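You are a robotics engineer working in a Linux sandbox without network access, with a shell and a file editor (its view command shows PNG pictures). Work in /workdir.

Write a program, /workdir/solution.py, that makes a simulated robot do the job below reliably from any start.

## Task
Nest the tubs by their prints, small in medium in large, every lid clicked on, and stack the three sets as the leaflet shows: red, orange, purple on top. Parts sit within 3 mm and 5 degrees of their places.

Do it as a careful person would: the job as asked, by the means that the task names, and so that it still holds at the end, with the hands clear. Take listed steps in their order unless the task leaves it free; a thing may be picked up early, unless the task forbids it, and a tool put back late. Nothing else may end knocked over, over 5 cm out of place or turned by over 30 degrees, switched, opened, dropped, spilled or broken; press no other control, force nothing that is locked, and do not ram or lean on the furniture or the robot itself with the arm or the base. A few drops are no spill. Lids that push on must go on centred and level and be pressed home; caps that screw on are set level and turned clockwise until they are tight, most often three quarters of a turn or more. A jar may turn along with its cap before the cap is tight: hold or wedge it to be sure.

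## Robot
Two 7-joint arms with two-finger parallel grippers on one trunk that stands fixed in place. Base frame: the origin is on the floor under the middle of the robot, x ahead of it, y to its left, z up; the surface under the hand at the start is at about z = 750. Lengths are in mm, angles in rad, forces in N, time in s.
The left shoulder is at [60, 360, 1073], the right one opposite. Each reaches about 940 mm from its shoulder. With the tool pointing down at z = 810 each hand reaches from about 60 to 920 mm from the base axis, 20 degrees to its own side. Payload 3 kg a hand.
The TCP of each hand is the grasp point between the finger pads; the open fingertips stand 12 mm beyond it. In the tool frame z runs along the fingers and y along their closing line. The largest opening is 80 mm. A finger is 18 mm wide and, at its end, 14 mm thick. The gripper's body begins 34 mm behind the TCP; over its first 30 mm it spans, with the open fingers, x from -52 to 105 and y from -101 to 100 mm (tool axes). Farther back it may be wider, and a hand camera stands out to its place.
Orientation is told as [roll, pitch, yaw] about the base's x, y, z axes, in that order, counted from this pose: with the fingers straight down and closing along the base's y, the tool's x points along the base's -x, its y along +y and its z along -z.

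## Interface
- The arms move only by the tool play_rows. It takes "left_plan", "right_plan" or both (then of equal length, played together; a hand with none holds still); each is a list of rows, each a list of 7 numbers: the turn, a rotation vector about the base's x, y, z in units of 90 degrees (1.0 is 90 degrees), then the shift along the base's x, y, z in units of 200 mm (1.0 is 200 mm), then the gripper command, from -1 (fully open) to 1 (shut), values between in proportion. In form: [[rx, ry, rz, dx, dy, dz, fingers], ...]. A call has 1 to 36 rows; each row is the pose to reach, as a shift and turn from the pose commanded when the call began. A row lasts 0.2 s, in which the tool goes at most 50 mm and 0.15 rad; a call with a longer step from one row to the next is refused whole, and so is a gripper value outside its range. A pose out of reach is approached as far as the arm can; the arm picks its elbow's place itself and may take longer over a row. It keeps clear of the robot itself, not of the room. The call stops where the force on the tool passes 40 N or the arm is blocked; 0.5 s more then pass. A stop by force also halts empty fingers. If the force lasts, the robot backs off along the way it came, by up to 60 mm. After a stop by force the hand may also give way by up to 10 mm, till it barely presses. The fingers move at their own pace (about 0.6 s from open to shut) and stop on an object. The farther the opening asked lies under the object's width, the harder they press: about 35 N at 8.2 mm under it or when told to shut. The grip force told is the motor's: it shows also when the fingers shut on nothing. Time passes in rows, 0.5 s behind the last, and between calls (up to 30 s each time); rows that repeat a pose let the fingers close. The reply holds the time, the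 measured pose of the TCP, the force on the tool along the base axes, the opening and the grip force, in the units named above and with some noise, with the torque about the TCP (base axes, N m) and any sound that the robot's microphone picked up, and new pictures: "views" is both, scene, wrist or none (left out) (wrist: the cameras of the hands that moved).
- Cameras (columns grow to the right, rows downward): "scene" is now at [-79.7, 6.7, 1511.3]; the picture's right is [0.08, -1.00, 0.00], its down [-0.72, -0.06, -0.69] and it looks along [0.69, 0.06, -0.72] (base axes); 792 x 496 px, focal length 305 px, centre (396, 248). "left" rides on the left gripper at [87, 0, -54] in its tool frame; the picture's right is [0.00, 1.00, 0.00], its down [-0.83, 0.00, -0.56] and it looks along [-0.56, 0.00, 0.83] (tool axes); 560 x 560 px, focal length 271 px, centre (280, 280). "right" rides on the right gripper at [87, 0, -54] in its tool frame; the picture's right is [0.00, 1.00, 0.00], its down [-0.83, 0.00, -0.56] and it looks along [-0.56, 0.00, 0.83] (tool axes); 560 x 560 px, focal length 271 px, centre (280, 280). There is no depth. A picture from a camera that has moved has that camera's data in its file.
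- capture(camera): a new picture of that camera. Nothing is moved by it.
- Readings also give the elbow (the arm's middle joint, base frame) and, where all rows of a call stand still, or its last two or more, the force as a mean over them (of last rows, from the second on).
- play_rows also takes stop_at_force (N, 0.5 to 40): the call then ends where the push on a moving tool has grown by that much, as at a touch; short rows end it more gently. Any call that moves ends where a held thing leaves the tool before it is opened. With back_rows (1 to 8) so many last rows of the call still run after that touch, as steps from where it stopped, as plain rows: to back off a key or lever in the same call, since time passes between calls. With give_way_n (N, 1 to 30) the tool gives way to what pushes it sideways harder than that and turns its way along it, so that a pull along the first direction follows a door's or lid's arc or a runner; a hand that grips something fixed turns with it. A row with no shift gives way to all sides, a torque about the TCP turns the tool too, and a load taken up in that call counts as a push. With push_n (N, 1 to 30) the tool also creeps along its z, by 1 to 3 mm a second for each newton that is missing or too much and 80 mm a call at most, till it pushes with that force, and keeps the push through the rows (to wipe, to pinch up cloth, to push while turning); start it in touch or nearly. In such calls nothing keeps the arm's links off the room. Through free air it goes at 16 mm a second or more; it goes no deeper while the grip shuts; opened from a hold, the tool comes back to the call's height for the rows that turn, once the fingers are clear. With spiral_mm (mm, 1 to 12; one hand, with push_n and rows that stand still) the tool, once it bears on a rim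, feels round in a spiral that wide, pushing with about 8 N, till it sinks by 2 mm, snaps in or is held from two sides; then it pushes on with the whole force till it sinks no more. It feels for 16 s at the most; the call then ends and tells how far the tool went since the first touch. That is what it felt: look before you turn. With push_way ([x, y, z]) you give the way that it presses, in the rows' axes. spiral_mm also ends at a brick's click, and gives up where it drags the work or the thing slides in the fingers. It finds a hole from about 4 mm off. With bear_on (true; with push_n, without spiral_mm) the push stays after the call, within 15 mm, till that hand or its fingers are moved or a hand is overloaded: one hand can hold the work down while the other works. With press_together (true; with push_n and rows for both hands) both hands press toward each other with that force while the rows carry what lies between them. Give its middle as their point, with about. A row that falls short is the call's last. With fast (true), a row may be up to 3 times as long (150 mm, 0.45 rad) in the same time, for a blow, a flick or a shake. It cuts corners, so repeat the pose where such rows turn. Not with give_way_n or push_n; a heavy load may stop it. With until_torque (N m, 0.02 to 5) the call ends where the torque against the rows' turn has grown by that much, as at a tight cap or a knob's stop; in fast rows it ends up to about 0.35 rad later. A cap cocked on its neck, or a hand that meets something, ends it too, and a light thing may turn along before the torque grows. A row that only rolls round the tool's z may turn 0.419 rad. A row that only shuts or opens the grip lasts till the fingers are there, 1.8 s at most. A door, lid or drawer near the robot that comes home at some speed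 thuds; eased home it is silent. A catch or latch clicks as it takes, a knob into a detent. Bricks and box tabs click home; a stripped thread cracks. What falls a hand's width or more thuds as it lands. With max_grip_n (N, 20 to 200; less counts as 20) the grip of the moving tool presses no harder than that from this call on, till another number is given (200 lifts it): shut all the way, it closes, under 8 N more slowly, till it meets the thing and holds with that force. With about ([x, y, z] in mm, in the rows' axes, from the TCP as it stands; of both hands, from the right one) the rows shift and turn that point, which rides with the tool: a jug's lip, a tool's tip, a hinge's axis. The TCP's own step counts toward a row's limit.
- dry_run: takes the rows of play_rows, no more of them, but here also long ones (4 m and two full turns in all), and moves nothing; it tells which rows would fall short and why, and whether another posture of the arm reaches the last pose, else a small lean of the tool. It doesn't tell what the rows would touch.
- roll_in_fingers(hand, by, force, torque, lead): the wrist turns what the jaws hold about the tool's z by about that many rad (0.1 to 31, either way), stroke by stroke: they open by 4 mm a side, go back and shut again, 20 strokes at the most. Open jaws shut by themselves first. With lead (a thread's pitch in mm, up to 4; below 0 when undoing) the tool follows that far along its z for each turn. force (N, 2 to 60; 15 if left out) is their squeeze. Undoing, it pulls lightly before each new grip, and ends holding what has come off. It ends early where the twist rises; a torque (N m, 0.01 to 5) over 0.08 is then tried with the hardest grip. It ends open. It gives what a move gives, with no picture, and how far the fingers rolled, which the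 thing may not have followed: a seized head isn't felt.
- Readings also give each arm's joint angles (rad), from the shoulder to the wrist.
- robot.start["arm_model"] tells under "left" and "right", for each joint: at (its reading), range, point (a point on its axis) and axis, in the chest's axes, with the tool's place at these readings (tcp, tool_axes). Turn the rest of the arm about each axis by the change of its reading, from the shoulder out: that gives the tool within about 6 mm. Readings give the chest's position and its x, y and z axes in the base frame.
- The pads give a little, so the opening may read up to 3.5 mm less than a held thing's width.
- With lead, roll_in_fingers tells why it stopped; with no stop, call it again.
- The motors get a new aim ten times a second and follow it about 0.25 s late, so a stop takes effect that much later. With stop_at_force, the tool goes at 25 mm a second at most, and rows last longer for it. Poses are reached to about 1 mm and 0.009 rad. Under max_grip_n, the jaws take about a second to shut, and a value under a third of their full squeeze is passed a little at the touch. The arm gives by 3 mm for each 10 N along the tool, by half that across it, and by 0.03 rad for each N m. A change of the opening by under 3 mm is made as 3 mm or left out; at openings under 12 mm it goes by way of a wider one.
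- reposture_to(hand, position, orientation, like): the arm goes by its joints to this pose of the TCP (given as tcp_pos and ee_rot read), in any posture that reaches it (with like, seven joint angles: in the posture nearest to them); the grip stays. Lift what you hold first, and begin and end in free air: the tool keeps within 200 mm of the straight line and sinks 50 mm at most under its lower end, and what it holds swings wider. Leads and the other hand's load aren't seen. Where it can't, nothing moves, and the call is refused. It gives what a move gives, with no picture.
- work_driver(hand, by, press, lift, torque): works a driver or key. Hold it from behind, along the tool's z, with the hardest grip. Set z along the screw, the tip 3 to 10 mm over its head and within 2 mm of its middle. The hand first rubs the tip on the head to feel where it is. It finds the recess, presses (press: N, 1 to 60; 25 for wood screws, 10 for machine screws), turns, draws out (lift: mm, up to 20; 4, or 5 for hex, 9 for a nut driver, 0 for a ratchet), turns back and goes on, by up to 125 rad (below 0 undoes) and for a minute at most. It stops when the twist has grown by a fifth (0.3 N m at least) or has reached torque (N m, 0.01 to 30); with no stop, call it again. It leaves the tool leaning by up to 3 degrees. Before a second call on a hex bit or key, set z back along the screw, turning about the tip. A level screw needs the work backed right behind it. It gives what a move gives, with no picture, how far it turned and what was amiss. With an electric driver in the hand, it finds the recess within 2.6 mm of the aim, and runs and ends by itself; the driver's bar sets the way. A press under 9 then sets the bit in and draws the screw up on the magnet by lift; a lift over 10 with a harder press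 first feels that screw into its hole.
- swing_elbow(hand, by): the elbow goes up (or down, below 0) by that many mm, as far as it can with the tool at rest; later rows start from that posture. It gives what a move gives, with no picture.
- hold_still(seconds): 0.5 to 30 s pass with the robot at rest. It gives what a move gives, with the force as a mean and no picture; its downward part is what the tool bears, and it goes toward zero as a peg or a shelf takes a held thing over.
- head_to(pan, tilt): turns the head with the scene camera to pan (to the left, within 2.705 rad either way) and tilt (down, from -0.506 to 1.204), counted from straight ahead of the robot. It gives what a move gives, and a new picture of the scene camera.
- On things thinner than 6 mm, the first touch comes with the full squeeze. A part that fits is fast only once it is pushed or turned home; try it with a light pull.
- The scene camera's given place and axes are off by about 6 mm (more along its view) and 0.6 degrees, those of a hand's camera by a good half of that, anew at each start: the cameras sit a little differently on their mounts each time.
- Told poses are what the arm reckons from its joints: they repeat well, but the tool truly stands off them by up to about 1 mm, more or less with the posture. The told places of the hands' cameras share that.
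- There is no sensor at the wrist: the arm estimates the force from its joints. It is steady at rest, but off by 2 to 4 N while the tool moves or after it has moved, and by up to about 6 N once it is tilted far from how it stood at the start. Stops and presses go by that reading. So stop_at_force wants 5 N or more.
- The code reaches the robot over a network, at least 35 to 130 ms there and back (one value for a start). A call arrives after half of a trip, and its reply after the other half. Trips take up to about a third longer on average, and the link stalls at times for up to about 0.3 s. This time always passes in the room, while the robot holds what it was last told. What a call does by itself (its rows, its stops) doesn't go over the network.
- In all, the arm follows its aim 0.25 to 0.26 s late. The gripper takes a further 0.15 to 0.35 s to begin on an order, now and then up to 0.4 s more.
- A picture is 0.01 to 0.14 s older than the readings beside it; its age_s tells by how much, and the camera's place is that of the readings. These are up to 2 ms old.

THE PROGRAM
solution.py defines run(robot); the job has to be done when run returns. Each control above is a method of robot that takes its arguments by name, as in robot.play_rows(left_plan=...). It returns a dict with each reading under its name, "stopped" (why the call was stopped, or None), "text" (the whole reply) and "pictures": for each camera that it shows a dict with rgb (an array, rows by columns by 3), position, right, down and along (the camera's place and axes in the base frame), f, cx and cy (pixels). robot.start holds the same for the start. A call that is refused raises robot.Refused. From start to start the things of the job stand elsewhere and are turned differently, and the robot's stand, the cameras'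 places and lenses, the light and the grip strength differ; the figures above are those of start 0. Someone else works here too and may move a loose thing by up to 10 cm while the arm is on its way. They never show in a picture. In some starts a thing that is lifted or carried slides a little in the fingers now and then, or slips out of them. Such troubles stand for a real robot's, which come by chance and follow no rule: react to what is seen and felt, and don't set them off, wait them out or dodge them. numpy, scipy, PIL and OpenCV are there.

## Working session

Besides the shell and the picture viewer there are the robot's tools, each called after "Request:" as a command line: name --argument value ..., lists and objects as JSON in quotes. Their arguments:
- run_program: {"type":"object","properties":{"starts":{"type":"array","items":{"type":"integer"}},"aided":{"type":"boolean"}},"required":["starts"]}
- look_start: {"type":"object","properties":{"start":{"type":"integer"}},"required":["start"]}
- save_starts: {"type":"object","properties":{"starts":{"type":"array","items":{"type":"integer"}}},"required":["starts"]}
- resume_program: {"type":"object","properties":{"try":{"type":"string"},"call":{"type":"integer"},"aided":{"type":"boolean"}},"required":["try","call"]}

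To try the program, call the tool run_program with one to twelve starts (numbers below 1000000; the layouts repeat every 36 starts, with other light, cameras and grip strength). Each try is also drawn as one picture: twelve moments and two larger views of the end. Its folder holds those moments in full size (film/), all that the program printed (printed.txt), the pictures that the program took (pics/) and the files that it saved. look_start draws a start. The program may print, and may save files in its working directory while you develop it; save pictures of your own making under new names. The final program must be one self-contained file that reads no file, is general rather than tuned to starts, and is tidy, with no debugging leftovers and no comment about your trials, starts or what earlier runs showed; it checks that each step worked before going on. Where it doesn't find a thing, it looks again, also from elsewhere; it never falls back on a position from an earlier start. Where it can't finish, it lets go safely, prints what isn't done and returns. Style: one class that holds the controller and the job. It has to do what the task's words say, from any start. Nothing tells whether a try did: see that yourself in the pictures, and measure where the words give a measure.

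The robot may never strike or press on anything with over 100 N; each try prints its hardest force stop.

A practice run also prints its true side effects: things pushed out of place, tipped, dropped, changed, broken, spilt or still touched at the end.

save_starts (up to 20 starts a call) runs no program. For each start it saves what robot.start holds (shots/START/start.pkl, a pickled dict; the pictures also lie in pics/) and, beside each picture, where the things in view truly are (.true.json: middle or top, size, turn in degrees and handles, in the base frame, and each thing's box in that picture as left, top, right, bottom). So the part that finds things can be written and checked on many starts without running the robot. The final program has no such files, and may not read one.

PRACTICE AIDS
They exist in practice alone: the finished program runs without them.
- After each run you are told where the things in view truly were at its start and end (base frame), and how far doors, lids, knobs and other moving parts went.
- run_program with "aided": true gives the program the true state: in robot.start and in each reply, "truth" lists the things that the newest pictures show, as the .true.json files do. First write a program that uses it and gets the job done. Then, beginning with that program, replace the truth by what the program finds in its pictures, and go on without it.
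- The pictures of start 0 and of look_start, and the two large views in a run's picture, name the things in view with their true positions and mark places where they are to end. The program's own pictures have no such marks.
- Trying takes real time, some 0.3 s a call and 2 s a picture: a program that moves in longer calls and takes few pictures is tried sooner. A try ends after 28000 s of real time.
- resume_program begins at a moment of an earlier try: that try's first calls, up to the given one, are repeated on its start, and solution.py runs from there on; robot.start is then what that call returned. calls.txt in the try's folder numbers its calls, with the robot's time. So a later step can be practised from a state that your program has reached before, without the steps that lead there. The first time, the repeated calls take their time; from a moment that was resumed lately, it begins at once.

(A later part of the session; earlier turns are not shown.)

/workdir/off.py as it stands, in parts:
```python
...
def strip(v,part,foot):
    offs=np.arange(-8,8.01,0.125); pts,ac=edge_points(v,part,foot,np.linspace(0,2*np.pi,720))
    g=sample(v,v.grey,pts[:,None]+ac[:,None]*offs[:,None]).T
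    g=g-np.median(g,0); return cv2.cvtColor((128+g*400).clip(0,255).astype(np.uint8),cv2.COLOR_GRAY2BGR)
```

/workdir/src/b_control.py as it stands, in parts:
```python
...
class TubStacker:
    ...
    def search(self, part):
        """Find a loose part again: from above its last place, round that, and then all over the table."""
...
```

```bash
cd /workdir; n=$(grep -n "^pick medium orange lid" runs/032_start42/log.txt | head -1 | cut -d: -f1); sed -n "$n,$((n+110))p" runs/032_start42/log.txt | grep -v TRUTH | cut -c1-215
```

```text
pick medium orange lid
grasp_turn medium orange lid
  grasp_turn => [ 0.  0. 90.]
  #402 t=528 l [645.1, 570.4, 1023.0] [0.0, 0.0, 1.572] F[2.2, -0.9, 1.6] w40.2 0.1 q[ 0.02  0.28 -0.39]  
  #403 t=530 l [644.7, 570.1, 870.9] [0.0, -0.002, 1.571] F[0.6, 0.4, 1.0] w40.2 0.0 q[ 0.01  0.52 -0.37]  
  #404 capture pic93
     fit medium orange lid from [645.14 570.36 752.5 ] -> [642.4  567.8  755.92] 0.99 ('TRUE', [642.0, 569.0], [755.0, 764.0], 0)
  #405 t=531 l [641.8, 567.7, 810.0] [-0.002, -0.002, 1.571] F[0.6, -0.9, 1.5] w40.2 0.1 q[-0.02  0.63 -0.33]  
  #406 t=533 l [642.1, 568.0, 787.3] [0.0, -0.002, 1.571] F[1.2, -0.3, 0.6] w40.2 0.0 q[-0.04  0.68 -0.31]  
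  #407 capture pic94
     fit medium orange lid from [642.4  567.8  755.92] -> [641.99 567.65 755.92] 0.83 ('TRUE', [642.0, 569.0], [755.0, 764.0], 0)
  #408 t=534 l [641.9, 567.8, 779.9] [0.0, -0.002, 1.571] F[-1.2, -0.1, 0.7] w40.2 0.2 q[-0.04  0.69 -0.3 ]  
  #409 t=536 l [642.5, 567.8, 774.1] [0.0, -0.002, 1.571] F[-0.8, -1.7, 2.0] w40.2 0.1 q[-0.04  0.71 -0.29]  
  #410 t=537 l [642.6, 567.9, 774.0] [0.0, -0.002, 1.571] F[-0.5, -1.7, 1.9] w55.4 0.0 q[-0.04  0.71 -0.29]  
  #411 t=538 l [644.3, 566.2, 778.6] [-0.003, -0.023, 1.566] F[1.9, 0.8, 2.5] w55.0 0.6 q[-0.02  0.7  -0.31]  stopped in row 1 (left hand): the force on the tool passed its limit a
put_back
  #412 t=539 l [643.8, 566.4, 778.3] [-0.007, -0.021, 1.564] F[2.4, -2.9, 7.8] w56.2 0.0 q[-0.03  0.7  -0.31]  
  #413 t=540 l [643.1, 566.8, 778.3] [-0.005, -0.021, 1.564] F[2.4, -2.5, 6.1] w56.2 0.4 q[-0.03  0.7  -0.31]  
  #414 t=542 l [642.9, 567.1, 778.3] [-0.005, -0.021, 1.565] F[2.3, -2.1, 6.0] w56.2 0.0 q[-0.03  0.7  -0.31]  
  #415 t=543 l [642.8, 567.3, 778.3] [-0.005, -0.021, 1.565] F[2.0, -1.8, 6.1] w56.2 0.2 q[-0.03  0.7  -0.31]  
  #416 t=544 l [642.7, 567.4, 778.5] [-0.003, -0.021, 1.565] F[1.1, -1.1, 4.6] w56.2 0.2 q[-0.03  0.7  -0.31]  
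  #417 t=545 l [642.7, 567.5, 778.5] [-0.003, -0.021, 1.565] F[1.1, -1.1, 4.5] w56.2 0.5 q[-0.03  0.7  -0.31]  
  #418 t=547 l [642.6, 567.6, 778.5] [-0.003, -0.021, 1.565] F[1.2, -0.9, 4.6] w56.2 0.2 q[-0.03  0.7  -0.31]  
  #419 t=548 l [642.4, 567.7, 778.6] [-0.003, -0.021, 1.565] F[1.7, -1.2, 2.7] w56.2 0.2 q[-0.03  0.7  -0.31]  
  #420 t=549 l [642.3, 567.8, 778.6] [-0.003, -0.021, 1.565] F[1.7, -1.1, 2.8] w56.2 0.3 q[-0.03  0.7  -0.31]  
  #421 t=550 l [642.3, 567.8, 778.6] [-0.003, -0.021, 1.565] F[1.5, -1.0, 2.9] w56.2 0.1 q[-0.03  0.7  -0.31]  
  #422 t=552 l [641.4, 567.6, 778.6] [-0.003, -0.021, 1.565] F[0.1, -1.4, -0.4] w52.3 0.1 q[-0.03  0.69 -0.31]  
  #423 t=553 l [641.3, 567.9, 780.8] [-0.003, -0.021, 1.565] F[-0.2, -1.0, -1.2] w52.3 0.1 q[-0.02  0.69 -0.31]  
  #424 t=554 l [641.3, 567.9, 780.7] [-0.003, -0.021, 1.565] F[-0.1, -1.2, -1.2] w46.4 0.2 q[-0.02  0.69 -0.31]  
  #425 t=556 l [640.5, 568.5, 800.1] [-0.003, -0.021, 1.565] F[-2.0, -0.9, -0.3] w46.4 0.0 q[-0.01  0.65 -0.33]  
  put_back => None
search medium orange lid
  #426 t=557 l [641.3, 568.7, 1027.2] [-0.003, -0.021, 1.565] F[0.5, -2.6, -1.3] w46.4 0.0 q[ 0.09  0.27 -0.46]  
  #427 t=560 l [651.6, 568.5, 1028.1] [-0.002, 0.002, -0.001] F[-0.2, 0.4, 2.4] w80.0 0.0 q[-0.09  0.29 -0.27]  
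  #428 capture pic95
  search => None
grasp_turn medium orange lid
  grasp_turn => [ 0.  0. 90.]
  #429 t=564 l [658.1, 599.1, 1027.5] [-0.002, 0.004, 1.567] F[0.0, -1.4, 0.0] w40.2 0.1 q[ 0.02  0.36 -0.46]  
  #430 t=566 l [658.5, 599.3, 869.3] [-0.002, 0.005, 1.567] F[1.6, -1.8, -1.3] w40.2 0.1 q[-0.03  0.58 -0.38]  
  #431 capture pic96
     fit medium orange lid from [659.41 598.91 752.5 ] -> [657.32 596.65 762.73] 0.92 ('TRUE', [657.0, 598.0], [754.0, 774.0], 5)
  #432 t=567 l [656.1, 597.5, 815.3] [-0.002, 0.004, 1.567] F[-0.7, 0.8, 2.1] w40.2 0.0 q[-0.05  0.68 -0.34]  
  #433 t=569 l [657.0, 596.6, 791.8] [-0.002, 0.005, 1.569] F[-0.2, 0.1, 1.4] w40.2 0.0 q[-0.07  0.73 -0.33]  
  #434 capture pic97
     fit medium orange lid from [657.32 596.65 762.73] -> [657.41 597.5  762.73] 0.35 ('TRUE', [657.0, 598.0], [754.0, 774.0], 5)
search medium orange lid
  #435 t=571 l [657.9, 596.9, 1027.1] [-0.002, 0.004, 1.567] F[-0.1, -0.8, 2.9] w40.2 0.0 q[ 0.02  0.36 -0.45]  
  #436 t=574 l [667.2, 597.4, 1027.5] [0.002, 0.007, -0.002] F[-0.5, 0.2, 0.3] w80.0 0.0 q[-0.16  0.36 -0.24]  
  #437 capture pic98
  search => None
grasp_turn medium orange lid
  grasp_turn => [ 0.  0. 90.]
  #438 t=578 l [658.8, 599.2, 1027.5] [-0.004, 0.005, 1.569] F[-1.6, -1.1, -0.2] w40.2 0.1 q[ 0.04  0.36 -0.48]  
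  #439 t=580 l [658.5, 599.2, 870.2] [-0.005, 0.003, 1.569] F[-1.4, -1.6, -0.3] w40.2 0.1 q[-0.02  0.58 -0.4 ]  
  #440 capture pic99
     fit medium orange lid from [659.04 598.34 752.5 ] -> [657.37 596.73 762.59] 0.9 ('TRUE', [657.0, 598.0], [754.0, 774.0], 5)
  #441 t=581 l [657.0, 597.1, 814.8] [-0.004, 0.005, 1.569] F[1.6, -0.6, 2.6] w40.2 0.2 q[-0.04  0.68 -0.36]  
  #442 t=583 l [656.8, 597.7, 791.1] [-0.004, 0.005, 1.569] F[0.1, 0.7, 1.7] w40.2 0.1 q[-0.06  0.73 -0.34]  
  #443 capture pic100
     fit medium orange lid from [657.37 596.73 762.59] -> [655.11 594.21 762.59] 0.45 ('TRUE', [657.0, 598.0], [754.0, 774.0], 5)
search medium orange lid
  #444 t=585 l [657.3, 597.0, 1027.9] [-0.004, 0.005, 1.569] F[1.9, 0.3, 2.7] w40.2 0.1 q[ 0.04  0.36 -0.47]  
  #445 t=588 l [667.7, 597.3, 1027.4] [0.0, 0.007, -0.007] F[0.4, -1.8, 0.2] w80.0 0.1 q[-0.15  0.37 -0.25]  
  #446 capture pic101
  search => None
grasp_turn medium orange lid
  grasp_turn => [ 0.  0. 90.]
  #447 t=592 l [658.2, 598.7, 1027.5] [-0.005, 0.005, 1.572] F[0.1, 0.2, 1.3] w40.2 0.0 q[ 0.02  0.36 -0.45]  
  #448 t=593 l [659.0, 598.3, 869.6] [-0.005, 0.005, 1.569] F[-1.3, 1.6, 2.3] w40.2 0.1 q[-0.    0.59 -0.41]  
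  #449 capture pic102
     fit medium orange lid from [658.72 598.17 752.5 ] -> [657.21 596.42 762.38] 0.88 ('TRUE', [657.0, 598.0], [754.0, 774.0], 5)
  #450 t=594 l [656.6, 597.9, 814.6] [-0.004, 0.005, 1.569] F[2.4, -3.0, 1.1] w40.2 0.0 q[-0.03  0.69 -0.37]  
  #451 t=596 l [657.2, 595.8, 791.4] [-0.002, 0.006, 1.569] F[0.1, -0.6, 0.1] w40.2 0.0 q[-0.04  0.73 -0.35]  
  #452 capture pic103
     fit medium orange lid from [657.21 596.42 762.38] -> [657.37 596.57 762.38] 0.19 ('TRUE', [657.0, 598.0], [754.0, 774.0], 5)
search medium orange lid
  #453 t=598 l [657.5, 596.4, 1027.2] [0.0, 0.006, 1.569] F[0.3, -2.2, -0.4] w40.2 0.0 q[ 0.05  0.36 -0.48]  
  #454 t=602 l [666.7, 596.9, 1027.5] [0.002, 0.009, -0.004] F[0.2, -1.1, -0.7] w80.0 0.0 q[-0.14  0.36 -0.27]  
  #455 capture pic104
  search => None
grasp_turn medium orange lid
  grasp_turn => [ 0.  0. 90.]
  #456 t=606 l [658.6, 598.6, 1028.0] [-0.004, 0.002, 1.571] F[-0.2, -1.5, 0.5] w40.2 0.0 q[ 0.03  0.36 -0.46]  
  #457 t=607 l [658.4, 599.1, 870.5] [-0.003, 0.004, 1.567] F[0.0, -0.5, 1.8] w40.2 0.0 q[ 0.    0.59 -0.41]  
  #458 capture pic105
     fit medium orange lid from [659.09 598.32 752.5 ] -> [657.3  596.82 762.35] 0.96 ('TRUE', [657.0, 598.0], [754.0, 774.0], 5)
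  #459 t=609 l [656.4, 597.0, 815.0] [-0.003, 0.002, 1.567] F[1.7, -0.7, 0.2] w40.2 0.1 q[-0.03  0.68 -0.37]  
  #460 t=610 l [657.2, 597.0, 791.9] [-0.003, 0.002, 1.567] F[-0.1, 0.7, 1.3] w40.2 0.1 q[-0.04  0.73 -0.35]  
  #461 capture pic106
     fit medium orange lid from [657.3  596.82 762.35] -> [657.45 596.77 762.35] 0.19 ('TRUE', [657.0, 598.0], [754.0, 774.0], 5)
search medium orange lid
  #462 t=612 l [656.6, 597.5, 1028.2] [-0.003, 0.002, 1.567] F[-0.6, -0.8, 1.6] w40.2 0.0 q[ 0.05  0.36 -0.49]  
  #463 t=615 l [666.4, 597.0, 1028.5] [0.0, 0.005, -0.007] F[1.6, -1.6, 0.3] w80.0 0.0 q[-0.14  0.36 -0.27]  
  #464 capture pic107
  search => None
grasp_turn medium orange lid
  grasp_turn => [ 0.  0. 90.]
  #465 t=619 l [658.5, 599.1, 1027.8] [-0.003, 0.003, 1.571] F[1.1, -1.4, 0.9] w40.2 0.0 q[ 0.03  0.36 -0.46]  
  #466 t=621 l [658.1, 598.5, 869.4] [-0.004, 0.004, 1.565] F[1.8, 0.6, 0.0] w40.2 0.0 q[ 0.    0.59 -0.42]  
  #467 capture pic108
     fit medium orange lid from [659.06 598.32 752.5 ] -> [657.19 596.63 762.72] 0.9 ('TRUE', [657.0, 598.0], [754.0, 774.0], 5)
  #468 t=622 l [656.7, 597.1, 814.9] [-0.004, 0.002, 1.565] F[-0.6, -1.1, 2.9] w40.2 0.1 q[-0.02  0.68 -0.37]  
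  #469 t=624 l [656.3, 596.5, 792.4] [-0.004, 0.004, 1.565] F[-1.3, 0.3, 0.2] w40.2 0.0 q[-0.04  0.73 -0.35]  
  #470 capture pic109
     fit medium orange lid from [657.19 596.63 762.72] -> [655.02 594.53 762.72] 0.46 ('TRUE', [657.0, 598.0], [754.0, 774.0], 5)
search medium orange lid
  #471 t=626 l [656.2, 597.0, 1026.8] [-0.002, 0.002, 1.565] F[0.8, -0.3, 1.6] w40.2 0.0 q[ 0.06  0.36 -0.49]  
  #472 t=629 l [666.2, 597.6, 1028.4] [0.0, 0.005, -0.005] F[-1.5, -1.4, 1.1] w80.0 0.1 q[-0.13  0.36 -0.27]  
  #473 capture pic110
  search => None
```

```bash
cd /workdir && n=$(grep -n "^pick small purple lid" runs/032_start88/log.txt | head -1 | cut -d: -f1); sed -n "$n,\$p" runs/032_start88/log.txt | sed 's/TRUTH.*pLt/TRUTH pLt/' | grep -v "TRUTH rLt" | cut -c1-200 | head -170
```

```text
pick small purple lid
grasp_turn small purple lid
  grasp_turn => [0. 0. 0.]
  #660 t=808 r [720.8, -311.5, 1090.8] [0.002, 0.002, -0.003] F[0.4, 1.3, 2.8] w16.4 0.1 q[-0.01  0.35  0.1 ]  
  #661 t=810 r [720.8, -310.6, 871.0] [-0.002, 0.0, -0.003] F[-0.2, 1.4, 1.1] w16.4 0.1 q[0.01 0.59 0.08]  
  #662 capture pic141
     fit small purple lid from [ 720.83 -310.48  752.5 ] -> [ 714.5  -311.59  755.29] 1.0 
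  #663 t=811 r [713.7, -312.2, 809.4] [-0.002, 0.0, -0.003] F[1.2, -0.1, 1.7] w16.4 0.1 q[0.01 0.69 0.07]  
  #664 t=813 r [714.6, -312.0, 787.4] [-0.002, -0.001, -0.003] F[-0.8, 0.0, 3.1] w16.4 0.1 q[0.01 0.73 0.07]  
  #665 capture pic142
     fit small purple lid from [ 714.5  -311.59  755.29] -> [ 714.69 -309.59  755.29] 1.0 
search small purple lid
  #666 t=814 r [714.2, -311.5, 1030.2] [-0.002, -0.001, -0.003] F[0.4, 1.6, -0.3] w16.4 0.0 q[0.   0.36 0.09]  
  #667 t=816 r [723.7, -311.6, 1030.0] [-0.002, 0.0, -0.003] F[-1.1, 0.7, 1.8] w80.0 0.0 q[0.   0.39 0.08]  
  #668 capture pic143
  search => None
grasp_turn small purple lid
  grasp_turn => [0. 0. 0.]
  #669 t=818 r [714.9, -312.1, 1029.9] [-0.002, -0.001, -0.005] F[-0.1, 0.6, 2.9] w16.7 0.1 q[0.   0.36 0.08]  
  #670 t=819 r [715.6, -312.4, 871.9] [-0.002, -0.004, -0.003] F[0.5, -0.7, 0.2] w16.7 0.0 q[0.01 0.57 0.07]  
  #671 capture pic144
     fit small purple lid from [ 715.45 -311.97  752.5 ] -> [ 715.15 -310.23  755.82] 1.0 
  #672 t=820 r [714.5, -310.3, 810.4] [-0.002, -0.002, -0.003] F[1.0, 0.9, 3.0] w16.7 0.0 q[0.02 0.69 0.06]  
  #673 t=822 r [715.0, -310.5, 787.5] [-0.002, -0.002, -0.003] F[0.2, -0.3, 0.7] w16.7 0.1 q[0.02 0.73 0.06]  
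  #674 capture pic145
     fit small purple lid from [ 715.15 -310.23  755.82] -> [ 714.28 -309.72  755.82] 0.98 
  #675 t=823 r [715.0, -310.7, 780.1] [-0.002, -0.002, -0.003] F[0.2, -0.6, 2.5] w16.7 0.0 q[0.02 0.75 0.06]  
  #676 t=824 r [715.1, -310.6, 774.5] [-0.002, -0.002, -0.003] F[0.6, -0.2, 2.0] w16.7 0.1 q[0.02 0.76 0.06]  
  #677 t=826 r [715.1, -310.6, 774.5] [-0.002, -0.002, -0.003] F[0.6, -0.2, 2.0] w31.0 0.1 q[0.02 0.76 0.06]  
  #678 t=827 r [714.9, -310.5, 802.8] [-0.002, -0.002, -0.003] F[1.9, 0.9, 0.9] w31.0 0.0 q[0.02 0.7  0.06]  
still_held
  #679 capture pic146
     fit small purple lid from [ 714.9 -310.5  785.5] -> [ 714.34 -309.54  783.27] 0.94 
  still_held => True
     hang [ -0.6  -0.  -17.7]
  pick => None
bring small purple lid
find_stack large purple tub 
  #680 t=829 r [714.7, -310.8, 1070.5] [-0.002, -0.004, -0.003] F[-1.6, 0.9, 0.6] w31.0 0.0 q[0.01 0.33 0.07]  
  #681 t=831 r [463.8, 39.5, 1186.1] [-0.003, -0.004, -0.005] F[-1.2, 0.5, 2.6] w31.0 0.1 q[0.39 0.02 0.4 ]  
  #682 capture pic147
     fit large purple tub from [384.16  39.74 882.49] -> [384.2   37.7  882.23] 1.0 ('TRUE', [385.0, 40.0], [883.0, 951.0], 0)
     fit medium purple tub from [384.75  37.41 885.23] -> [384.63  37.4  885.23] 1.0 ('TRUE', [385.0, 40.0], [886.0, 942.0], 0)
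     fit small purple tub from [385.85  36.5  888.23] -> [385.81  36.47 888.23] 1.0 ('TRUE', [386.0, 39.0], [889.0, 933.0], 0)
  find_stack => 
  #683 t=832 r [385.6, 36.2, 1185.0] [0.0, -0.005, -0.005] F[0.4, 0.1, 1.4] w31.0 0.2 q[ 0.42 -0.18  0.43]  
  #684 t=834 r [385.1, 36.1, 979.5] [-0.002, -0.002, -0.003] F[-1.7, 0.2, 2.0] w31.0 0.0 q[0.42 0.02 0.46]  
still_held
  #685 capture pic148
     fit small purple lid from [385.1  36.1 962.2] -> [384.91  37.07 959.61] 0.98 
  still_held => True
     hang [ -0.6  -0.  -17.7]
set_down small purple lid
  #686 t=836 r [386.4, 36.0, 952.3] [0.0, -0.002, -0.005] F[0.4, 0.6, 4.2] w31.0 0.0 q[0.43 0.07 0.46]  
       TRUTH pLt(385,40,917|69 t0 y-33) pMt(385,40,914|57 t0 y-86) pSt(386,39,911|45 t0 y3)
  #687 t=838 r [386.7, 36.8, 949.8] [0.003, -0.002, -0.005] F[0.8, 0.8, 3.2] w31.0 0.0 q[0.43 0.08 0.46]  stopped in row 6 (right hand): the force on the tool changed by as muc
       TRUTH pLt(384,41,917|69 t0 y-33) pMt(385,40,914|57 t0 y-86) pSt(386,40,911|45 t0 y4)
  set_down => True
     landed [0.29 0.33 7.07]
make_fast small purple lid
press_on small purple lid
  #688 t=838 r [386.9, 36.6, 949.4] [0.005, -0.003, -0.005] F[0.4, 0.9, 7.1] w31.0 0.1 q[0.43 0.08 0.46]  
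       TRUTH pLt(384,41,917|69 t0 y-33) pMt(385,40,914|57 t0 y-86) pSt(386,40,910|45 t0 y4)
  #689 t=840 r [386.8, 36.5, 948.9] [0.005, -0.005, -0.005] F[0.6, 0.3, 10.1] w31.0 0.1 q[0.43 0.08 0.46]  
       TRUTH pLt(384,41,917|69 t0 y-33) pMt(385,40,913|57 t0 y-86) pSt(386,40,910|44 t0 y4)
  #690 t=841 r [386.5, 37.3, 948.4] [0.008, -0.005, -0.005] F[0.1, 0.2, 12.5] w31.0 0.1 q[0.43 0.08 0.46]  
       TRUTH pLt(384,41,917|69 t0 y-33) pMt(385,41,913|57 t1 y-86) pSt(386,40,910|46 t1 y4)
  #691 t=842 r [387.1, 38.1, 948.1] [0.012, -0.007, -0.005] F[-0.5, -1.0, 17.7] w31.0 0.0 q[0.43 0.08 0.46]  
       TRUTH pLt(384,41,917|69 t1 y-33) pMt(385,41,913|57 t1 y-86) pSt(387,41,910|46 t1 y4)
  #692 t=843 r [387.3, 38.0, 947.9] [0.016, -0.007, -0.005] F[-0.4, -0.4, 19.8] w31.0 0.1 q[0.43 0.08 0.46]  
       TRUTH pLt(384,41,916|71 t1 y-33) pMt(385,41,913|58 t1 y-86) pSt(387,41,910|46 t1 y4)
  #693 t=844 r [387.1, 37.8, 947.4] [0.019, -0.009, -0.005] F[0.6, 0.6, 25.0] w31.0 0.2 q[0.43 0.08 0.46]  
       TRUTH pLt(384,41,916|71 t1 y-33) pMt(385,41,913|58 t1 y-86) pSt(387,41,910|46 t1 y4)
  #694 t=845 r [387.2, 37.9, 947.2] [0.022, -0.01, -0.005] F[0.7, -0.3, 29.0] w31.0 0.1 q[0.42 0.08 0.46]  
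       TRUTH pLt(384,41,916|71 t1 y-33) pMt(385,41,913|58 t1 y-86) pSt(387,41,909|47 t2 y4)
  #695 t=846 r [387.2, 37.4, 947.0] [0.021, -0.009, -0.003] F[-0.1, 1.1, 32.7] w31.0 0.1 q[0.42 0.08 0.46]  
       TRUTH pLt(384,41,916|71 t1 y-33) pMt(385,41,913|58 t1 y-86) pSt(387,40,909|46 t2 y4)
  #696 t=848 r [387.5, 37.4, 946.9] [0.023, -0.009, -0.003] F[-0.7, 0.1, 36.9] w31.0 0.2 q[0.42 0.08 0.46]  
       TRUTH pLt(384,41,916|71 t1 y-33) pMt(385,41,913|58 t1 y-86) pSt(387,40,909|46 t2 y4)
  #697 t=848 r [387.2, 37.4, 946.9] [0.023, -0.009, -0.005] F[0.6, -0.1, 34.8] w31.0 0.1 q[0.42 0.08 0.46]  
       TRUTH pLt(384,41,916|71 t1 y-33) pMt(385,41,913|58 t1 y-86) pSt(387,40,909|47 t2 y4)
  press_on => None
  make_fast => False
     landed [0.79 0.93 4.17]
  #698 t=850 r [384.8, 33.7, 948.8] [0.005, -0.003, -0.005] F[0.8, 1.1, 8.9] w31.0 0.1 q[0.43 0.07 0.46]  
       TRUTH pLt(384,40,917|71 t1 y-33) pMt(384,39,914|59 t1 y-86) pSt(384,37,910|46 t1 y4)
find_stack large purple tub 
  #699 t=851 r [384.0, 32.8, 1054.7] [-0.003, 0.0, -0.005] F[0.0, -0.2, 1.2] w31.0 0.0 q[ 0.42 -0.11  0.45]  
       TRUTH pLt(384,40,917|70 t1 y-33) pMt(384,35,936|133 t54 y-111) pSt(384,37,928|101 t54 y-2)
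  #700 t=852 r [465.1, 37.5, 1184.4] [-0.003, -0.002, 0.005] F[-0.9, -0.8, 2.3] w31.0 0.0 q[0.38 0.02 0.41]  
  #701 capture pic149
     fit large purple tub from [384.2   37.7  882.23] -> [382.82  38.3  882.63] 1.0 ('TRUE', [384.0, 40.0], [882.0, 952.0], 1)
     fit medium purple tub from [383.25  38.   885.63] -> [384.2   34.63 885.63] 0.53 ('TRUE', [384.0, 35.0], [869.0, 1002.0], 54)
     fit small purple tub from [384.43  37.07 888.63] -> [380.62  39.69 888.63] 0.49 ('TRUE', [384.0, 37.0], [877.0, 978.0], 54)
  find_stack => 
  #702 t=853 r [384.9, 37.0, 1184.3] [-0.002, -0.005, 0.003] F[-1.2, -0.3, 1.7] w31.0 0.0 q[ 0.41 -0.18  0.44]  
  #703 t=855 r [385.7, 38.4, 1004.5] [-0.004, -0.004, 0.005] F[-0.9, -0.3, 8.3] w31.0 0.0 q[ 0.42 -0.02  0.47]  stopped in row 5 (right hand): the force on the tool passed its limit 
       TRUTH pLt(384,40,917|70 t1 y-33) pMt(385,36,935|131 t54 y-110) pSt(385,38,927|101 t54 y-2)
still_held
  #704 capture pic150
     fit small purple lid from [385.7  38.4 987.2] -> [385.23  39.4  986.62] 0.73 
  still_held => True
     hang [ -0.6  -0.  -17.7]
set_down small purple lid
  #705 t=856 r [385.7, 38.2, 1004.5] [-0.005, -0.005, 0.007] F[-1.6, 1.0, 5.9] w31.0 0.2 q[ 0.42 -0.02  0.47]  stopped in row 2 (right hand): the force on the tool changed by as muc
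       TRUTH pLt(384,40,917|70 t1 y-33) pMt(385,35,935|132 t54 y-110) pSt(384,37,927|101 t53 y-2)
  set_down => False
     landed [ 0.67  1.13 61.37]
  #706 t=858 r [385.4, 38.1, 1019.2] [-0.003, -0.006, 0.005] F[-1.6, -0.4, 1.2] w31.0 0.1 q[ 0.42 -0.04  0.47]  
       TRUTH pLt(384,40,917|70 t1 y-33) pMt(385,35,935|131 t54 y-110) pSt(384,37,928|101 t53 y-2)
find_stack large purple tub 
  #707 t=859 r [385.4, 38.0, 1069.8] [-0.003, -0.006, 0.005] F[-1.0, 1.6, 1.6] w31.0 0.2 q[ 0.42 -0.11  0.46]  
  #708 t=860 r [463.7, 37.9, 1185.9] [-0.004, 0.003, -0.002] F[0.3, 0.7, -0.2] w31.0 0.1 q[0.37 0.02 0.41]  
  #709 capture pic151
     fit large purple tub from [382.82  38.3  882.63] -> [383.03  38.3  882.03] 1.0 ('TRUE', [384.0, 40.0], [882.0, 952.0], 1)
     fit medium purple tub from [383.45  38.   885.03] -> [384.1   34.71 885.03] 0.51 ('TRUE', [385.0, 35.0], [870.0, 1001.0], 54)
     fit small purple tub from [384.63  37.07 888.03] -> [383.94  35.27 888.03] 0.39 ('TRUE', [384.0, 37.0], [877.0, 978.0], 53)
  find_stack => 
  #710 t=861 r [385.2, 36.6, 1184.8] [-0.002, 0.0, -0.003] F[-0.8, 1.3, 1.3] w31.0 0.0 q[ 0.41 -0.18  0.44]  
  #711 t=863 r [384.3, 36.8, 1003.2] [-0.004, 0.007, -0.002] F[-0.7, -1.0, 2.2] w31.0 0.1 q[ 0.41 -0.02  0.47]  stopped in row 5 (right hand): the force on the tool passed its limit 
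       TRUTH pLt(384,40,917|69 t1 y-33) pMt(385,37,931|115 t34 y-104) pSt(384,42,924|89 t34 y-8)
still_held
  #712 capture pic152
     fit small purple lid from [384.3  36.8 985.9] -> [383.81  37.92 985.72] 0.9 
  still_held => True
     hang [ -0.6  -0.  -17.7]
set_down small purple lid
  #713 t=864 r [385.8, 36.8, 992.2] [-0.005, 0.007, -0.003] F[0.9, 0.4, 1.8] w31.0 0.1 q[0.41 0.   0.47]  stopped in row 5 (right hand): the force on the tool changed by as muc
       TRUTH pLt(384,41,917|70 t1 y-33) pMt(384,36,914|57 t1 y-103) pSt(383,43,911|45 t1 y-13)
  set_down => False
     landed [ 0.57 -0.27 49.67]
  #714 t=866 r [385.3, 37.8, 1007.3] [-0.004, 0.007, -0.002] F[-0.3, 0.7, 1.1] w31.0 0.0 q[ 0.41 -0.02  0.47]  
find_stack large purple tub 
  #715 t=866 r [385.1, 37.4, 1070.8] [-0.003, 0.005, -0.002] F[0.0, 0.6, 0.6] w31.0 0.0 q[ 0.41 -0.11  0.46]  
  #716 t=868 r [461.8, 39.5, 1184.9] [0.005, -0.003, 0.0] F[0.8, 0.5, 1.6] w31.0 0.1 q[0.36 0.01 0.42]  
  #717 capture pic153
     fit large purple tub from [383.03  38.3  882.03] -> [383.48  39.21 882.51] 1.0 ('TRUE', [384.0, 41.0], [882.0, 952.0], 1)
     fit medium purple tub from [383.91  38.91 885.51] -> [383.55  34.41 885.51] 1.0 ('TRUE', [384.0, 36.0], [885.0, 942.0], 1)
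     fit small purple tub from [385.08  37.99 888.51] -> [382.37  41.33 888.51] 1.0 ('TRUE', [383.0, 43.0], [888.0, 933.0], 1)
  find_stack => 
  #718 t=870 r [382.0, 39.8, 1184.8] [0.005, -0.003, 0.0] F[-0.4, -0.8, 0.6] w31.0 0.1 q[ 0.4  -0.18  0.45]  
  #719 t=872 r [382.3, 39.8, 980.0] [0.002, 0.0, 0.0] F[1.3, 0.0, 2.8] w31.0 0.0 q[0.41 0.02 0.48]  
still_held
  #720 capture pic154
     fit small purple lid from [382.3  39.8 962.7] -> [381.46  40.98 962.28] 0.92 
  still_held => True
     hang [ -0.6  -0.  -17.7]
set_down small purple lid
  #721 t=874 r [383.3, 39.8, 951.5] [0.004, 0.0, 0.0] F[1.0, 0.0, 1.9] w31.0 0.1 q[0.41 0.07 0.48]  
  #722 t=875 r [383.8, 39.4, 949.5] [0.007, -0.002, 0.0] F[0.9, -0.4, 3.5] w31.0 0.0 q[0.41 0.08 0.48]  stopped in row 6 (right hand): the force on the tool changed by as muc
       TRUTH pLt(384,41,917|70 t1 y-33) pMt(384,36,914|58 t1 y-103) pSt(383,43,911|45 t1 y-13)
  set_down => True
     landed [0.39 0.6  6.49]
make_fast small purple lid
press_on small purple lid
  #723 t=876 r [383.9, 39.5, 949.1] [0.009, -0.002, 0.0] F[1.1, -0.8, 6.7] w31.0 0.0 q[0.41 0.08 0.48]  
       TRUTH pLt(384,41,917|70 t1 y-33) pMt(384,36,914|58 t1 y-103) pSt(383,44,910|46 t1 y-13)
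  #724 t=878 r [383.8, 39.4, 948.6] [0.014, -0.004, 0.0] F[2.3, 0.1, 10.3] w31.0 0.0 q[0.41 0.08 0.48]  
       TRUTH pLt(384,41,917|71 t1 y-33) pMt(384,36,913|59 t1 y-103) pSt(383,43,910|46 t2 y-13)
  #725 t=878 r [384.1, 39.7, 948.3] [0.016, -0.004, 0.0] F[1.8, -0.6, 13.4] w31.0 0.1 q[0.41 0.08 0.48]  
       TRUTH pLt(384,41,917|71 t1 y-33) pMt(384,37,913|59 t1 y-103) pSt(383,44,910|48 t2 y-13)
  #726 t=880 r [384.1, 40.0, 948.0] [0.019, -0.005, 0.0] F[1.6, 0.1, 18.0] w31.0 0.1 q[0.41 0.08 0.48]  
       TRUTH pLt(384,42,917|71 t1 y-33) pMt(385,37,913|59 t2 y-103) pSt(384,44,910|47 t2 y-13)
  #727 t=881 r [384.5, 40.2, 947.7] [0.021, -0.007, 0.0] F[0.5, -0.1, 22.3] w31.0 0.0 q[0.41 0.08 0.48]  
       TRUTH pLt(384,42,917|71 t1 y-33) pMt(385,37,913|59 t2 y-103) pSt(384,44,910|47 t2 y-13)
  #728 t=882 r [384.2, 40.1, 947.5] [0.024, -0.009, 0.0] F[1.3, 1.0, 26.0] w31.0 0.1 q[0.41 0.08 0.48]  
       TRUTH pLt(384,42,916|71 t1 y-33) pMt(385,37,913|60 t2 y-103) pSt(384,44,909|47 t2 y-13)
  #729 t=883 r [384.0, 40.0, 947.6] [0.026, -0.009, 0.0] F[1.1, 1.0, 28.2] w31.0 0.1 q[0.41 0.08 0.48]  
       TRUTH pLt(384,42,916|71 t1 y-33) pMt(385,37,913|60 t2 y-103) pSt(384,44,909|47 t2 y-13)
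  #730 t=884 r [384.2, 40.2, 947.4] [0.026, -0.01, 0.0] F[0.9, 0.7, 32.3] w31.0 0.0 q[0.41 0.08 0.48]  
```

```bash
cd /workdir && cat > press.py <<'E'
import re,sys,numpy as np
rows=[]
for run in sys.argv[1:]:
    L=[l for l in open(run+'/log.txt').read().split('\n') if 'TRUTH' not in l]
    for i,l in enumerate(L):
        if l.startswith('press_on'):
            name=l[9:].strip()
            land=[x for x in L[:i] if 'landed' in x][-1]; land=np.array(re.search(r'\[(.*)\]',land)[1].split(),float)
            f=[x for x in L[:i] if x.startswith('     fit '+name)][-1]
            m=re.search(r'from \[(.*?)\] -> \[(.*?)\] (\S+)',f); d=np.array(m[2].split(),float)-np.array(m[1].split(),float)
            j=i+1; C=[]
            while not L[j].startswith('  press_on =>'):
                m2=re.match(r'\s+#\d+ t=\d+ (\w) (\[.*?\]) (\[.*?\]) F(\[.*?\])',L[j])
                if m2: C.append((m2[1],eval(m2[2]),eval(m2[3]),eval(m2[4]),'snap' in L[j]))
                j+=1
            r0=C[0][2]; k=int(np.argmax([c[3][2] for c in C]))
            print('%s %-18s %s land(%.1f %.1f %.1f) held(%.1f %.1f %.1f) n%d Fmax %.0f droll %d dpitch %d %s'%(run.split('start')[1],name,C[0][0],*land,*d,len(C)-1,C[k][3][2],1000*(C[k][2][0]-r0[0]),1000*(C[k][2][1]-r0[1]),'snap' if any(c[4] for c in C) else 'NO'))
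E
python3 press.py runs/032_* | sort -k3,3 -k2,2 -s | awk '{print}' | cut -c1-120
```

```text
38 large orange lid   l land(0.3 0.2 6.7) held(0.9 1.0 -1.8) n7 Fmax 22 droll 2 dpitch -3 snap
54 large orange lid   l land(0.6 0.1 6.7) held(0.6 -0.1 -1.4) n5 Fmax 13 droll 0 dpitch -4 snap
72 large orange lid   l land(-0.2 0.3 5.9) held(0.8 -0.4 -1.6) n4 Fmax 11 droll -2 dpitch -3 snap
73 large orange lid   l land(-0.1 0.7 5.8) held(0.4 0.0 -1.7) n7 Fmax 17 droll -4 dpitch -4 snap
82 large orange lid   l land(0.8 0.3 8.2) held(1.1 0.2 -2.4) n9 Fmax 33 droll 2 dpitch -4 NO
82 large orange lid   l land(-0.1 -0.2 5.0) held(0.0 -0.3 -0.2) n6 Fmax 17 droll -2 dpitch -2 snap
83 large orange lid   l land(-0.0 0.1 6.5) held(0.5 -0.3 -2.0) n7 Fmax 18 droll -2 dpitch -4 snap
84 large orange lid   l land(0.4 -0.5 6.2) held(0.3 0.1 -2.3) n5 Fmax 12 droll -8 dpitch -3 snap
85 large orange lid   l land(0.3 -0.3 3.9) held(1.4 -0.7 -3.3) n5 Fmax 14 droll 2 dpitch -3 snap
87 large orange lid   l land(-0.2 -0.7 5.8) held(1.3 0.0 -2.0) n4 Fmax 12 droll 2 dpitch -4 snap
88 large orange lid   l land(-0.0 0.0 6.4) held(1.1 -0.4 -2.7) n4 Fmax 9 droll 0 dpitch -2 snap
89 large orange lid   l land(0.5 -0.7 5.8) held(1.1 -0.2 -2.3) n4 Fmax 8 droll -1 dpitch -4 snap
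38 medium orange lid  l land(0.4 -0.7 6.6) held(0.5 0.3 -1.4) n7 Fmax 17 droll 0 dpitch -1 snap
54 medium orange lid  l land(0.8 -0.4 4.2) held(1.4 -0.3 -1.7) n8 Fmax 16 droll -5 dpitch -7 snap
72 medium orange lid  l land(0.6 0.1 6.8) held(1.2 -0.1 -1.8) n8 Fmax 20 droll -2 dpitch -5 snap
73 medium orange lid  l land(0.6 0.2 5.7) held(0.2 0.2 -1.1) n7 Fmax 18 droll 1 dpitch -4 snap
82 medium orange lid  l land(0.6 -0.1 5.7) held(0.7 -0.5 -1.2) n8 Fmax 21 droll -2 dpitch -7 snap
83 medium orange lid  l land(0.6 -0.2 6.2) held(-0.5 -0.1 -2.0) n7 Fmax 19 droll -2 dpitch -1 snap
84 medium orange lid  l land(0.4 0.3 6.0) held(-0.4 -0.1 -2.0) n9 Fmax 22 droll -3 dpitch -4 snap
85 medium orange lid  l land(0.4 0.2 5.2) held(-0.0 -0.8 -2.3) n6 Fmax 17 droll 2 dpitch -2 snap
87 medium orange lid  l land(0.7 -0.2 5.7) held(0.7 0.6 -1.3) n7 Fmax 21 droll 0 dpitch -2 snap
88 medium orange lid  l land(0.2 -0.1 5.8) held(0.4 -0.8 -1.9) n7 Fmax 19 droll 0 dpitch -5 snap
89 medium orange lid  l land(-0.3 -0.5 5.6) held(0.5 -0.6 -1.9) n6 Fmax 16 droll 2 dpitch -2 snap
38 small orange lid   l land(0.8 0.9 1.8) held(0.3 0.9 -1.6) n4 Fmax 16 droll -2 dpitch -1 snap
42 small orange lid   l land(0.6 -0.7 5.5) held(-0.3 -0.3 -2.0) n8 Fmax 20 droll -3 dpitch -7 snap
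54 small orange lid   l land(0.5 -0.2 6.4) held(0.2 0.0 -1.6) n7 Fmax 16 droll -8 dpitch -3 snap
72 small orange lid   l land(-0.3 -0.2 5.8) held(0.8 -0.1 -1.9) n7 Fmax 17 droll -5 dpitch -7 snap
73 small orange lid   l land(-0.2 -0.5 5.9) held(0.7 -0.1 -2.0) n6 Fmax 14 droll -4 dpitch -5 snap
82 small orange lid   l land(-0.9 0.1 6.8) held(0.4 -0.4 -2.2) n6 Fmax 14 droll -2 dpitch -4 snap
83 small orange lid   l land(-0.3 0.3 7.0) held(0.2 0.5 -3.0) n7 Fmax 19 droll -2 dpitch -4 snap
84 small orange lid   l land(0.2 -0.1 6.2) held(0.2 -0.0 -2.7) n8 Fmax 19 droll -4 dpitch -4 snap
85 small orange lid   l land(0.4 -0.3 6.2) held(0.7 -0.8 -2.8) n7 Fmax 18 droll -6 dpitch -6 snap
87 small orange lid   l land(-0.2 -0.4 6.6) held(0.6 0.0 -1.5) n7 Fmax 19 droll -2 dpitch -5 snap
88 small orange lid   l land(0.1 -0.1 4.2) held(1.5 -0.7 -1.8) n6 Fmax 15 droll 1 dpitch -3 snap
89 small orange lid   l land(0.4 -0.5 6.0) held(0.9 -0.4 -2.2) n7 Fmax 17 droll 2 dpitch -5 snap
38 large purple lid   r land(0.2 -0.3 5.9) held(0.3 -0.7 -2.5) n4 Fmax 8 droll 2 dpitch 0 snap
54 large purple lid   r land(0.3 0.6 5.4) held(0.7 -0.7 -2.4) n5 Fmax 11 droll 1 dpitch -2 snap
72 large purple lid   r land(0.1 -0.5 6.1) held(0.3 -0.2 -1.9) n7 Fmax 18 droll -2 dpitch -4 snap
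73 large purple lid   r land(-0.1 -0.2 5.0) held(0.5 0.3 -1.2) n4 Fmax 9 droll 3 dpitch -1 snap
82 large purple lid   r land(0.5 0.2 6.1) held(0.4 -0.0 -2.2) n7 Fmax 19 droll 2 dpitch -4 snap
83 large purple lid   r land(0.1 -0.5 5.8) held(0.7 0.1 -2.4) n5 Fmax 14 droll 3 dpitch -5 snap
84 large purple lid   r land(0.3 -0.1 5.4) held(0.5 0.4 -2.0) n5 Fmax 13 droll 0 dpitch -4 snap
85 large purple lid   r land(0.3 0.2 6.6) held(0.6 -0.6 -2.0) n5 Fmax 13 droll -4 dpitch -1 snap
87 large purple lid   r land(0.5 0.5 5.2) held(0.4 -0.3 -2.1) n4 Fmax 13 droll -2 dpitch 0 snap
89 large purple lid   r land(0.1 0.0 5.0) held(0.8 -0.6 -2.1) n5 Fmax 12 droll 4 dpitch -3 snap
38 medium purple lid  r land(0.4 -0.0 5.7) held(0.1 -0.2 -2.2) n6 Fmax 17 droll 0 dpitch -4 snap
54 medium purple lid  r land(0.6 0.4 5.2) held(-0.2 -0.5 -1.7) n6 Fmax 15 droll 0 dpitch -1 snap
72 medium purple lid  r land(-1.2 -0.0 5.6) held(0.2 -0.2 -1.1) n7 Fmax 19 droll 2 dpitch -7 snap
73 medium purple lid  r land(0.4 -0.2 6.1) held(0.6 0.4 -1.8) n7 Fmax 16 droll 0 dpitch -4 snap
82 medium purple lid  r land(0.5 0.5 6.4) held(0.6 0.0 -2.3) n7 Fmax 18 droll 1 dpitch -3 snap
83 medium purple lid  r land(0.5 0.4 5.6) held(0.4 0.2 -1.2) n7 Fmax 18 droll -2 dpitch -3 snap
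84 medium purple lid  r land(0.3 0.0 5.8) held(0.2 0.4 -2.6) n8 Fmax 22 droll 0 dpitch -7 snap
85 medium purple lid  r land(0.3 0.3 6.4) held(-0.3 -0.8 -1.9) n7 Fmax 18 droll 2 dpitch -2 snap
87 medium purple lid  r land(0.2 -0.2 5.4) held(1.1 0.5 -2.0) n6 Fmax 17 droll 1 dpitch -3 snap
89 medium purple lid  r land(-0.0 0.7 5.2) held(0.4 -0.5 -1.9) n7 Fmax 19 droll 2 dpitch -1 snap
38 small purple lid   r land(0.1 0.9 5.4) held(0.5 -0.4 -2.5) n7 Fmax 23 droll 2 dpitch -5 snap
54 small purple lid   r land(0.5 0.5 5.2) held(0.3 -0.1 -1.8) n7 Fmax 15 droll 2 dpitch -5 snap
72 small purple lid   r land(0.4 0.8 6.2) held(0.7 -0.2 -1.8) n8 Fmax 21 droll 5 dpitch -5 snap
73 small purple lid   r land(0.3 0.5 6.4) held(-0.2 0.0 -1.9) n6 Fmax 12 droll 2 dpitch -4 snap
82 small purple lid   r land(1.0 -0.3 4.5) held(0.6 0.4 -2.5) n6 Fmax 18 droll 1 dpitch -5 snap
83 small purple lid   r land(-0.1 0.1 5.2) held(0.5 -0.2 -2.1) n8 Fmax 22 droll 4 dpitch -7 snap
84 small purple lid   r land(-0.7 0.2 5.6) held(0.2 0.1 -1.8) n7 Fmax 18 droll 4 dpitch -5 snap
85 small purple lid   r land(0.3 -0.1 5.4) held(0.4 -0.5 -1.3) n9 Fmax 22 droll 4 dpitch -6 snap
87 small purple lid   r land(0.1 0.2 5.5) held(0.9 -0.0 -2.3) n7 Fmax 19 droll 2 dpitch -3 snap
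88 small purple lid   r land(0.3 0.3 7.1) held(-0.2 1.0 -2.6) n9 Fmax 37 droll 18 dpitch -5 NO
88 small purple lid   r land(0.4 0.6 6.5) held(-0.8 1.2 -0.4) n9 Fmax 36 droll 16 dpitch -8 NO
89 small purple lid   r land(-0.0 0.3 5.3) held(0.4 -0.5 -2.2) n6 Fmax 14 droll 2 dpitch -4 snap
38 large red lid      l land(0.4 0.5 1.8) held(-0.9 -0.1 0.1) n4 Fmax 16 droll 2 dpitch -2 snap
42 large red lid      l land(0.1 -0.5 4.3) held(0.4 0.3 0.1) n4 Fmax 13 droll 0 dpitch -2 snap
54 large red lid      l land(0.1 0.6 4.2) held(1.3 0.1 -0.7) n4 Fmax 11 droll -2 dpitch -4 snap
72 large red lid      l land(0.1 -0.1 3.9) held(0.2 -0.2 -0.1) n3 Fmax 11 droll 2 dpitch 0 snap
73 large red lid      l land(0.0 -0.5 4.0) held(-0.0 0.2 -0.7) n4 Fmax 12 droll 0 dpitch -4 snap
82 large red lid      l land(0.3 0.2 4.8) held(-0.5 -0.3 0.0) n3 Fmax 11 droll 0 dpitch 0 snap
83 large red lid      l land(-0.1 0.2 4.3) held(0.1 0.4 -0.1) n3 Fmax 10 droll -2 dpitch -1 snap
84 large red lid      l land(0.0 -0.1 3.8) held(-0.7 -0.6 -0.6) n4 Fmax 14 droll 0 dpitch -2 snap
85 large red lid      l land(0.5 -0.8 5.7) held(0.3 -0.4 -0.5) n4 Fmax 8 droll 0 dpitch 0 snap
87 large red lid      l land(0.4 -0.6 7.3) held(-0.3 0.0 -0.1) n6 Fmax 22 droll 12 dpitch -4 snap
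88 large red lid      l land(0.1 -0.1 3.9) held(-0.1 -0.6 -0.7) n3 Fmax 10 droll 0 dpitch 0 snap
89 large red lid      l land(-0.6 0.2 4.0) held(1.0 -0.4 -0.6) n6 Fmax 19 droll -2 dpitch -5 snap
38 medium red lid     r land(-0.2 0.6 4.1) held(-0.4 -0.1 -0.5) n2 Fmax 6 droll 0 dpitch 0 snap
42 medium red lid     r land(0.5 -0.0 4.7) held(-0.6 -0.2 -0.6) n3 Fmax 11 droll 0 dpitch -2 snap
54 medium red lid     r land(-0.7 -0.4 3.8) held(-0.7 0.1 -0.6) n5 Fmax 15 droll 0 dpitch -3 snap
72 medium red lid     r land(-0.0 0.1 5.0) held(-0.2 0.2 -0.3) n3 Fmax 11 droll 0 dpitch -1 snap
73 medium red lid     r land(0.1 0.8 5.0) held(0.0 0.2 -0.0) n3 Fmax 8 droll 0 dpitch -1 snap
82 medium red lid     r land(0.1 0.5 4.6) held(-0.6 -0.1 -0.7) n3 Fmax 8 droll -2 dpitch 0 snap
83 medium red lid     r land(0.0 0.2 4.1) held(-0.7 0.5 0.4) n6 Fmax 21 droll 2 dpitch -4 snap
84 medium red lid     r land(0.1 0.2 1.9) held(-0.5 -0.1 -0.1) n4 Fmax 16 droll 2 dpitch -3 snap
85 medium red lid     l land(0.3 -0.6 3.6) held(0.0 -0.7 -0.2) n5 Fmax 14 droll -2 dpitch -4 snap
87 medium red lid     r land(0.4 0.1 4.3) held(-0.7 0.1 -0.6) n4 Fmax 15 droll 2 dpitch -3 snap
88 medium red lid     r land(0.8 0.1 4.4) held(0.0 1.0 -0.4) n3 Fmax 11 droll 2 dpitch 0 snap
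89 medium red lid     r land(-0.1 -0.1 3.8) held(0.9 -0.5 -0.7) n3 Fmax 10 droll 0 dpitch 0 snap
38 small red lid      l land(0.6 0.2 4.5) held(-0.2 -0.2 -0.6) n6 Fmax 21 droll -1 dpitch -1 snap
42 small red lid      l land(0.3 -0.3 4.2) held(0.1 0.8 -1.1) n7 Fmax 18 droll -7 dpitch -6 snap
54 small red lid      r land(-0.3 0.2 4.4) held(0.9 0.1 -1.2) n6 Fmax 16 droll 3 dpitch -4 snap
72 small red lid      l land(0.1 0.0 5.6) held(-0.3 -0.5 -0.3) n6 Fmax 17 droll -2 dpitch -1 snap
73 small red lid      l land(0.3 -0.1 3.8) held(-0.4 -0.0 -0.3) n3 Fmax 8 droll 2 dpitch -2 snap
82 small red lid      l land(-0.1 -0.0 4.8) held(-0.5 -0.2 -0.0) n6 Fmax 18 droll -2 dpitch -4 snap
83 small red lid      r land(-0.2 1.0 4.4) held(-0.4 0.2 -0.0) n5 Fmax 16 droll 3 dpitch -4 snap
84 small red lid      l land(0.1 -0.5 4.1) held(-0.2 0.2 -1.0) n7 Fmax 18 droll -5 dpitch -5 snap
85 small red lid      l land(0.0 -0.5 4.1) held(-0.3 -1.4 -0.8) n5 Fmax 14 droll -2 dpitch -3 snap
87 small red lid      l land(-0.1 -0.3 4.4) held(-0.9 0.6 -0.1) n6 Fmax 19 droll -3 dpitch -4 snap
88 small red lid      r land(0.4 1.1 5.9) held(0.3 1.4 -0.6) n7 Fmax 19 droll 3 dpitch -3 snap
89 small red lid      l land(-0.3 -0.4 3.3) held(-0.1 -0.5 -0.2) n5 Fmax 13 droll -2 dpitch -3 snap
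```

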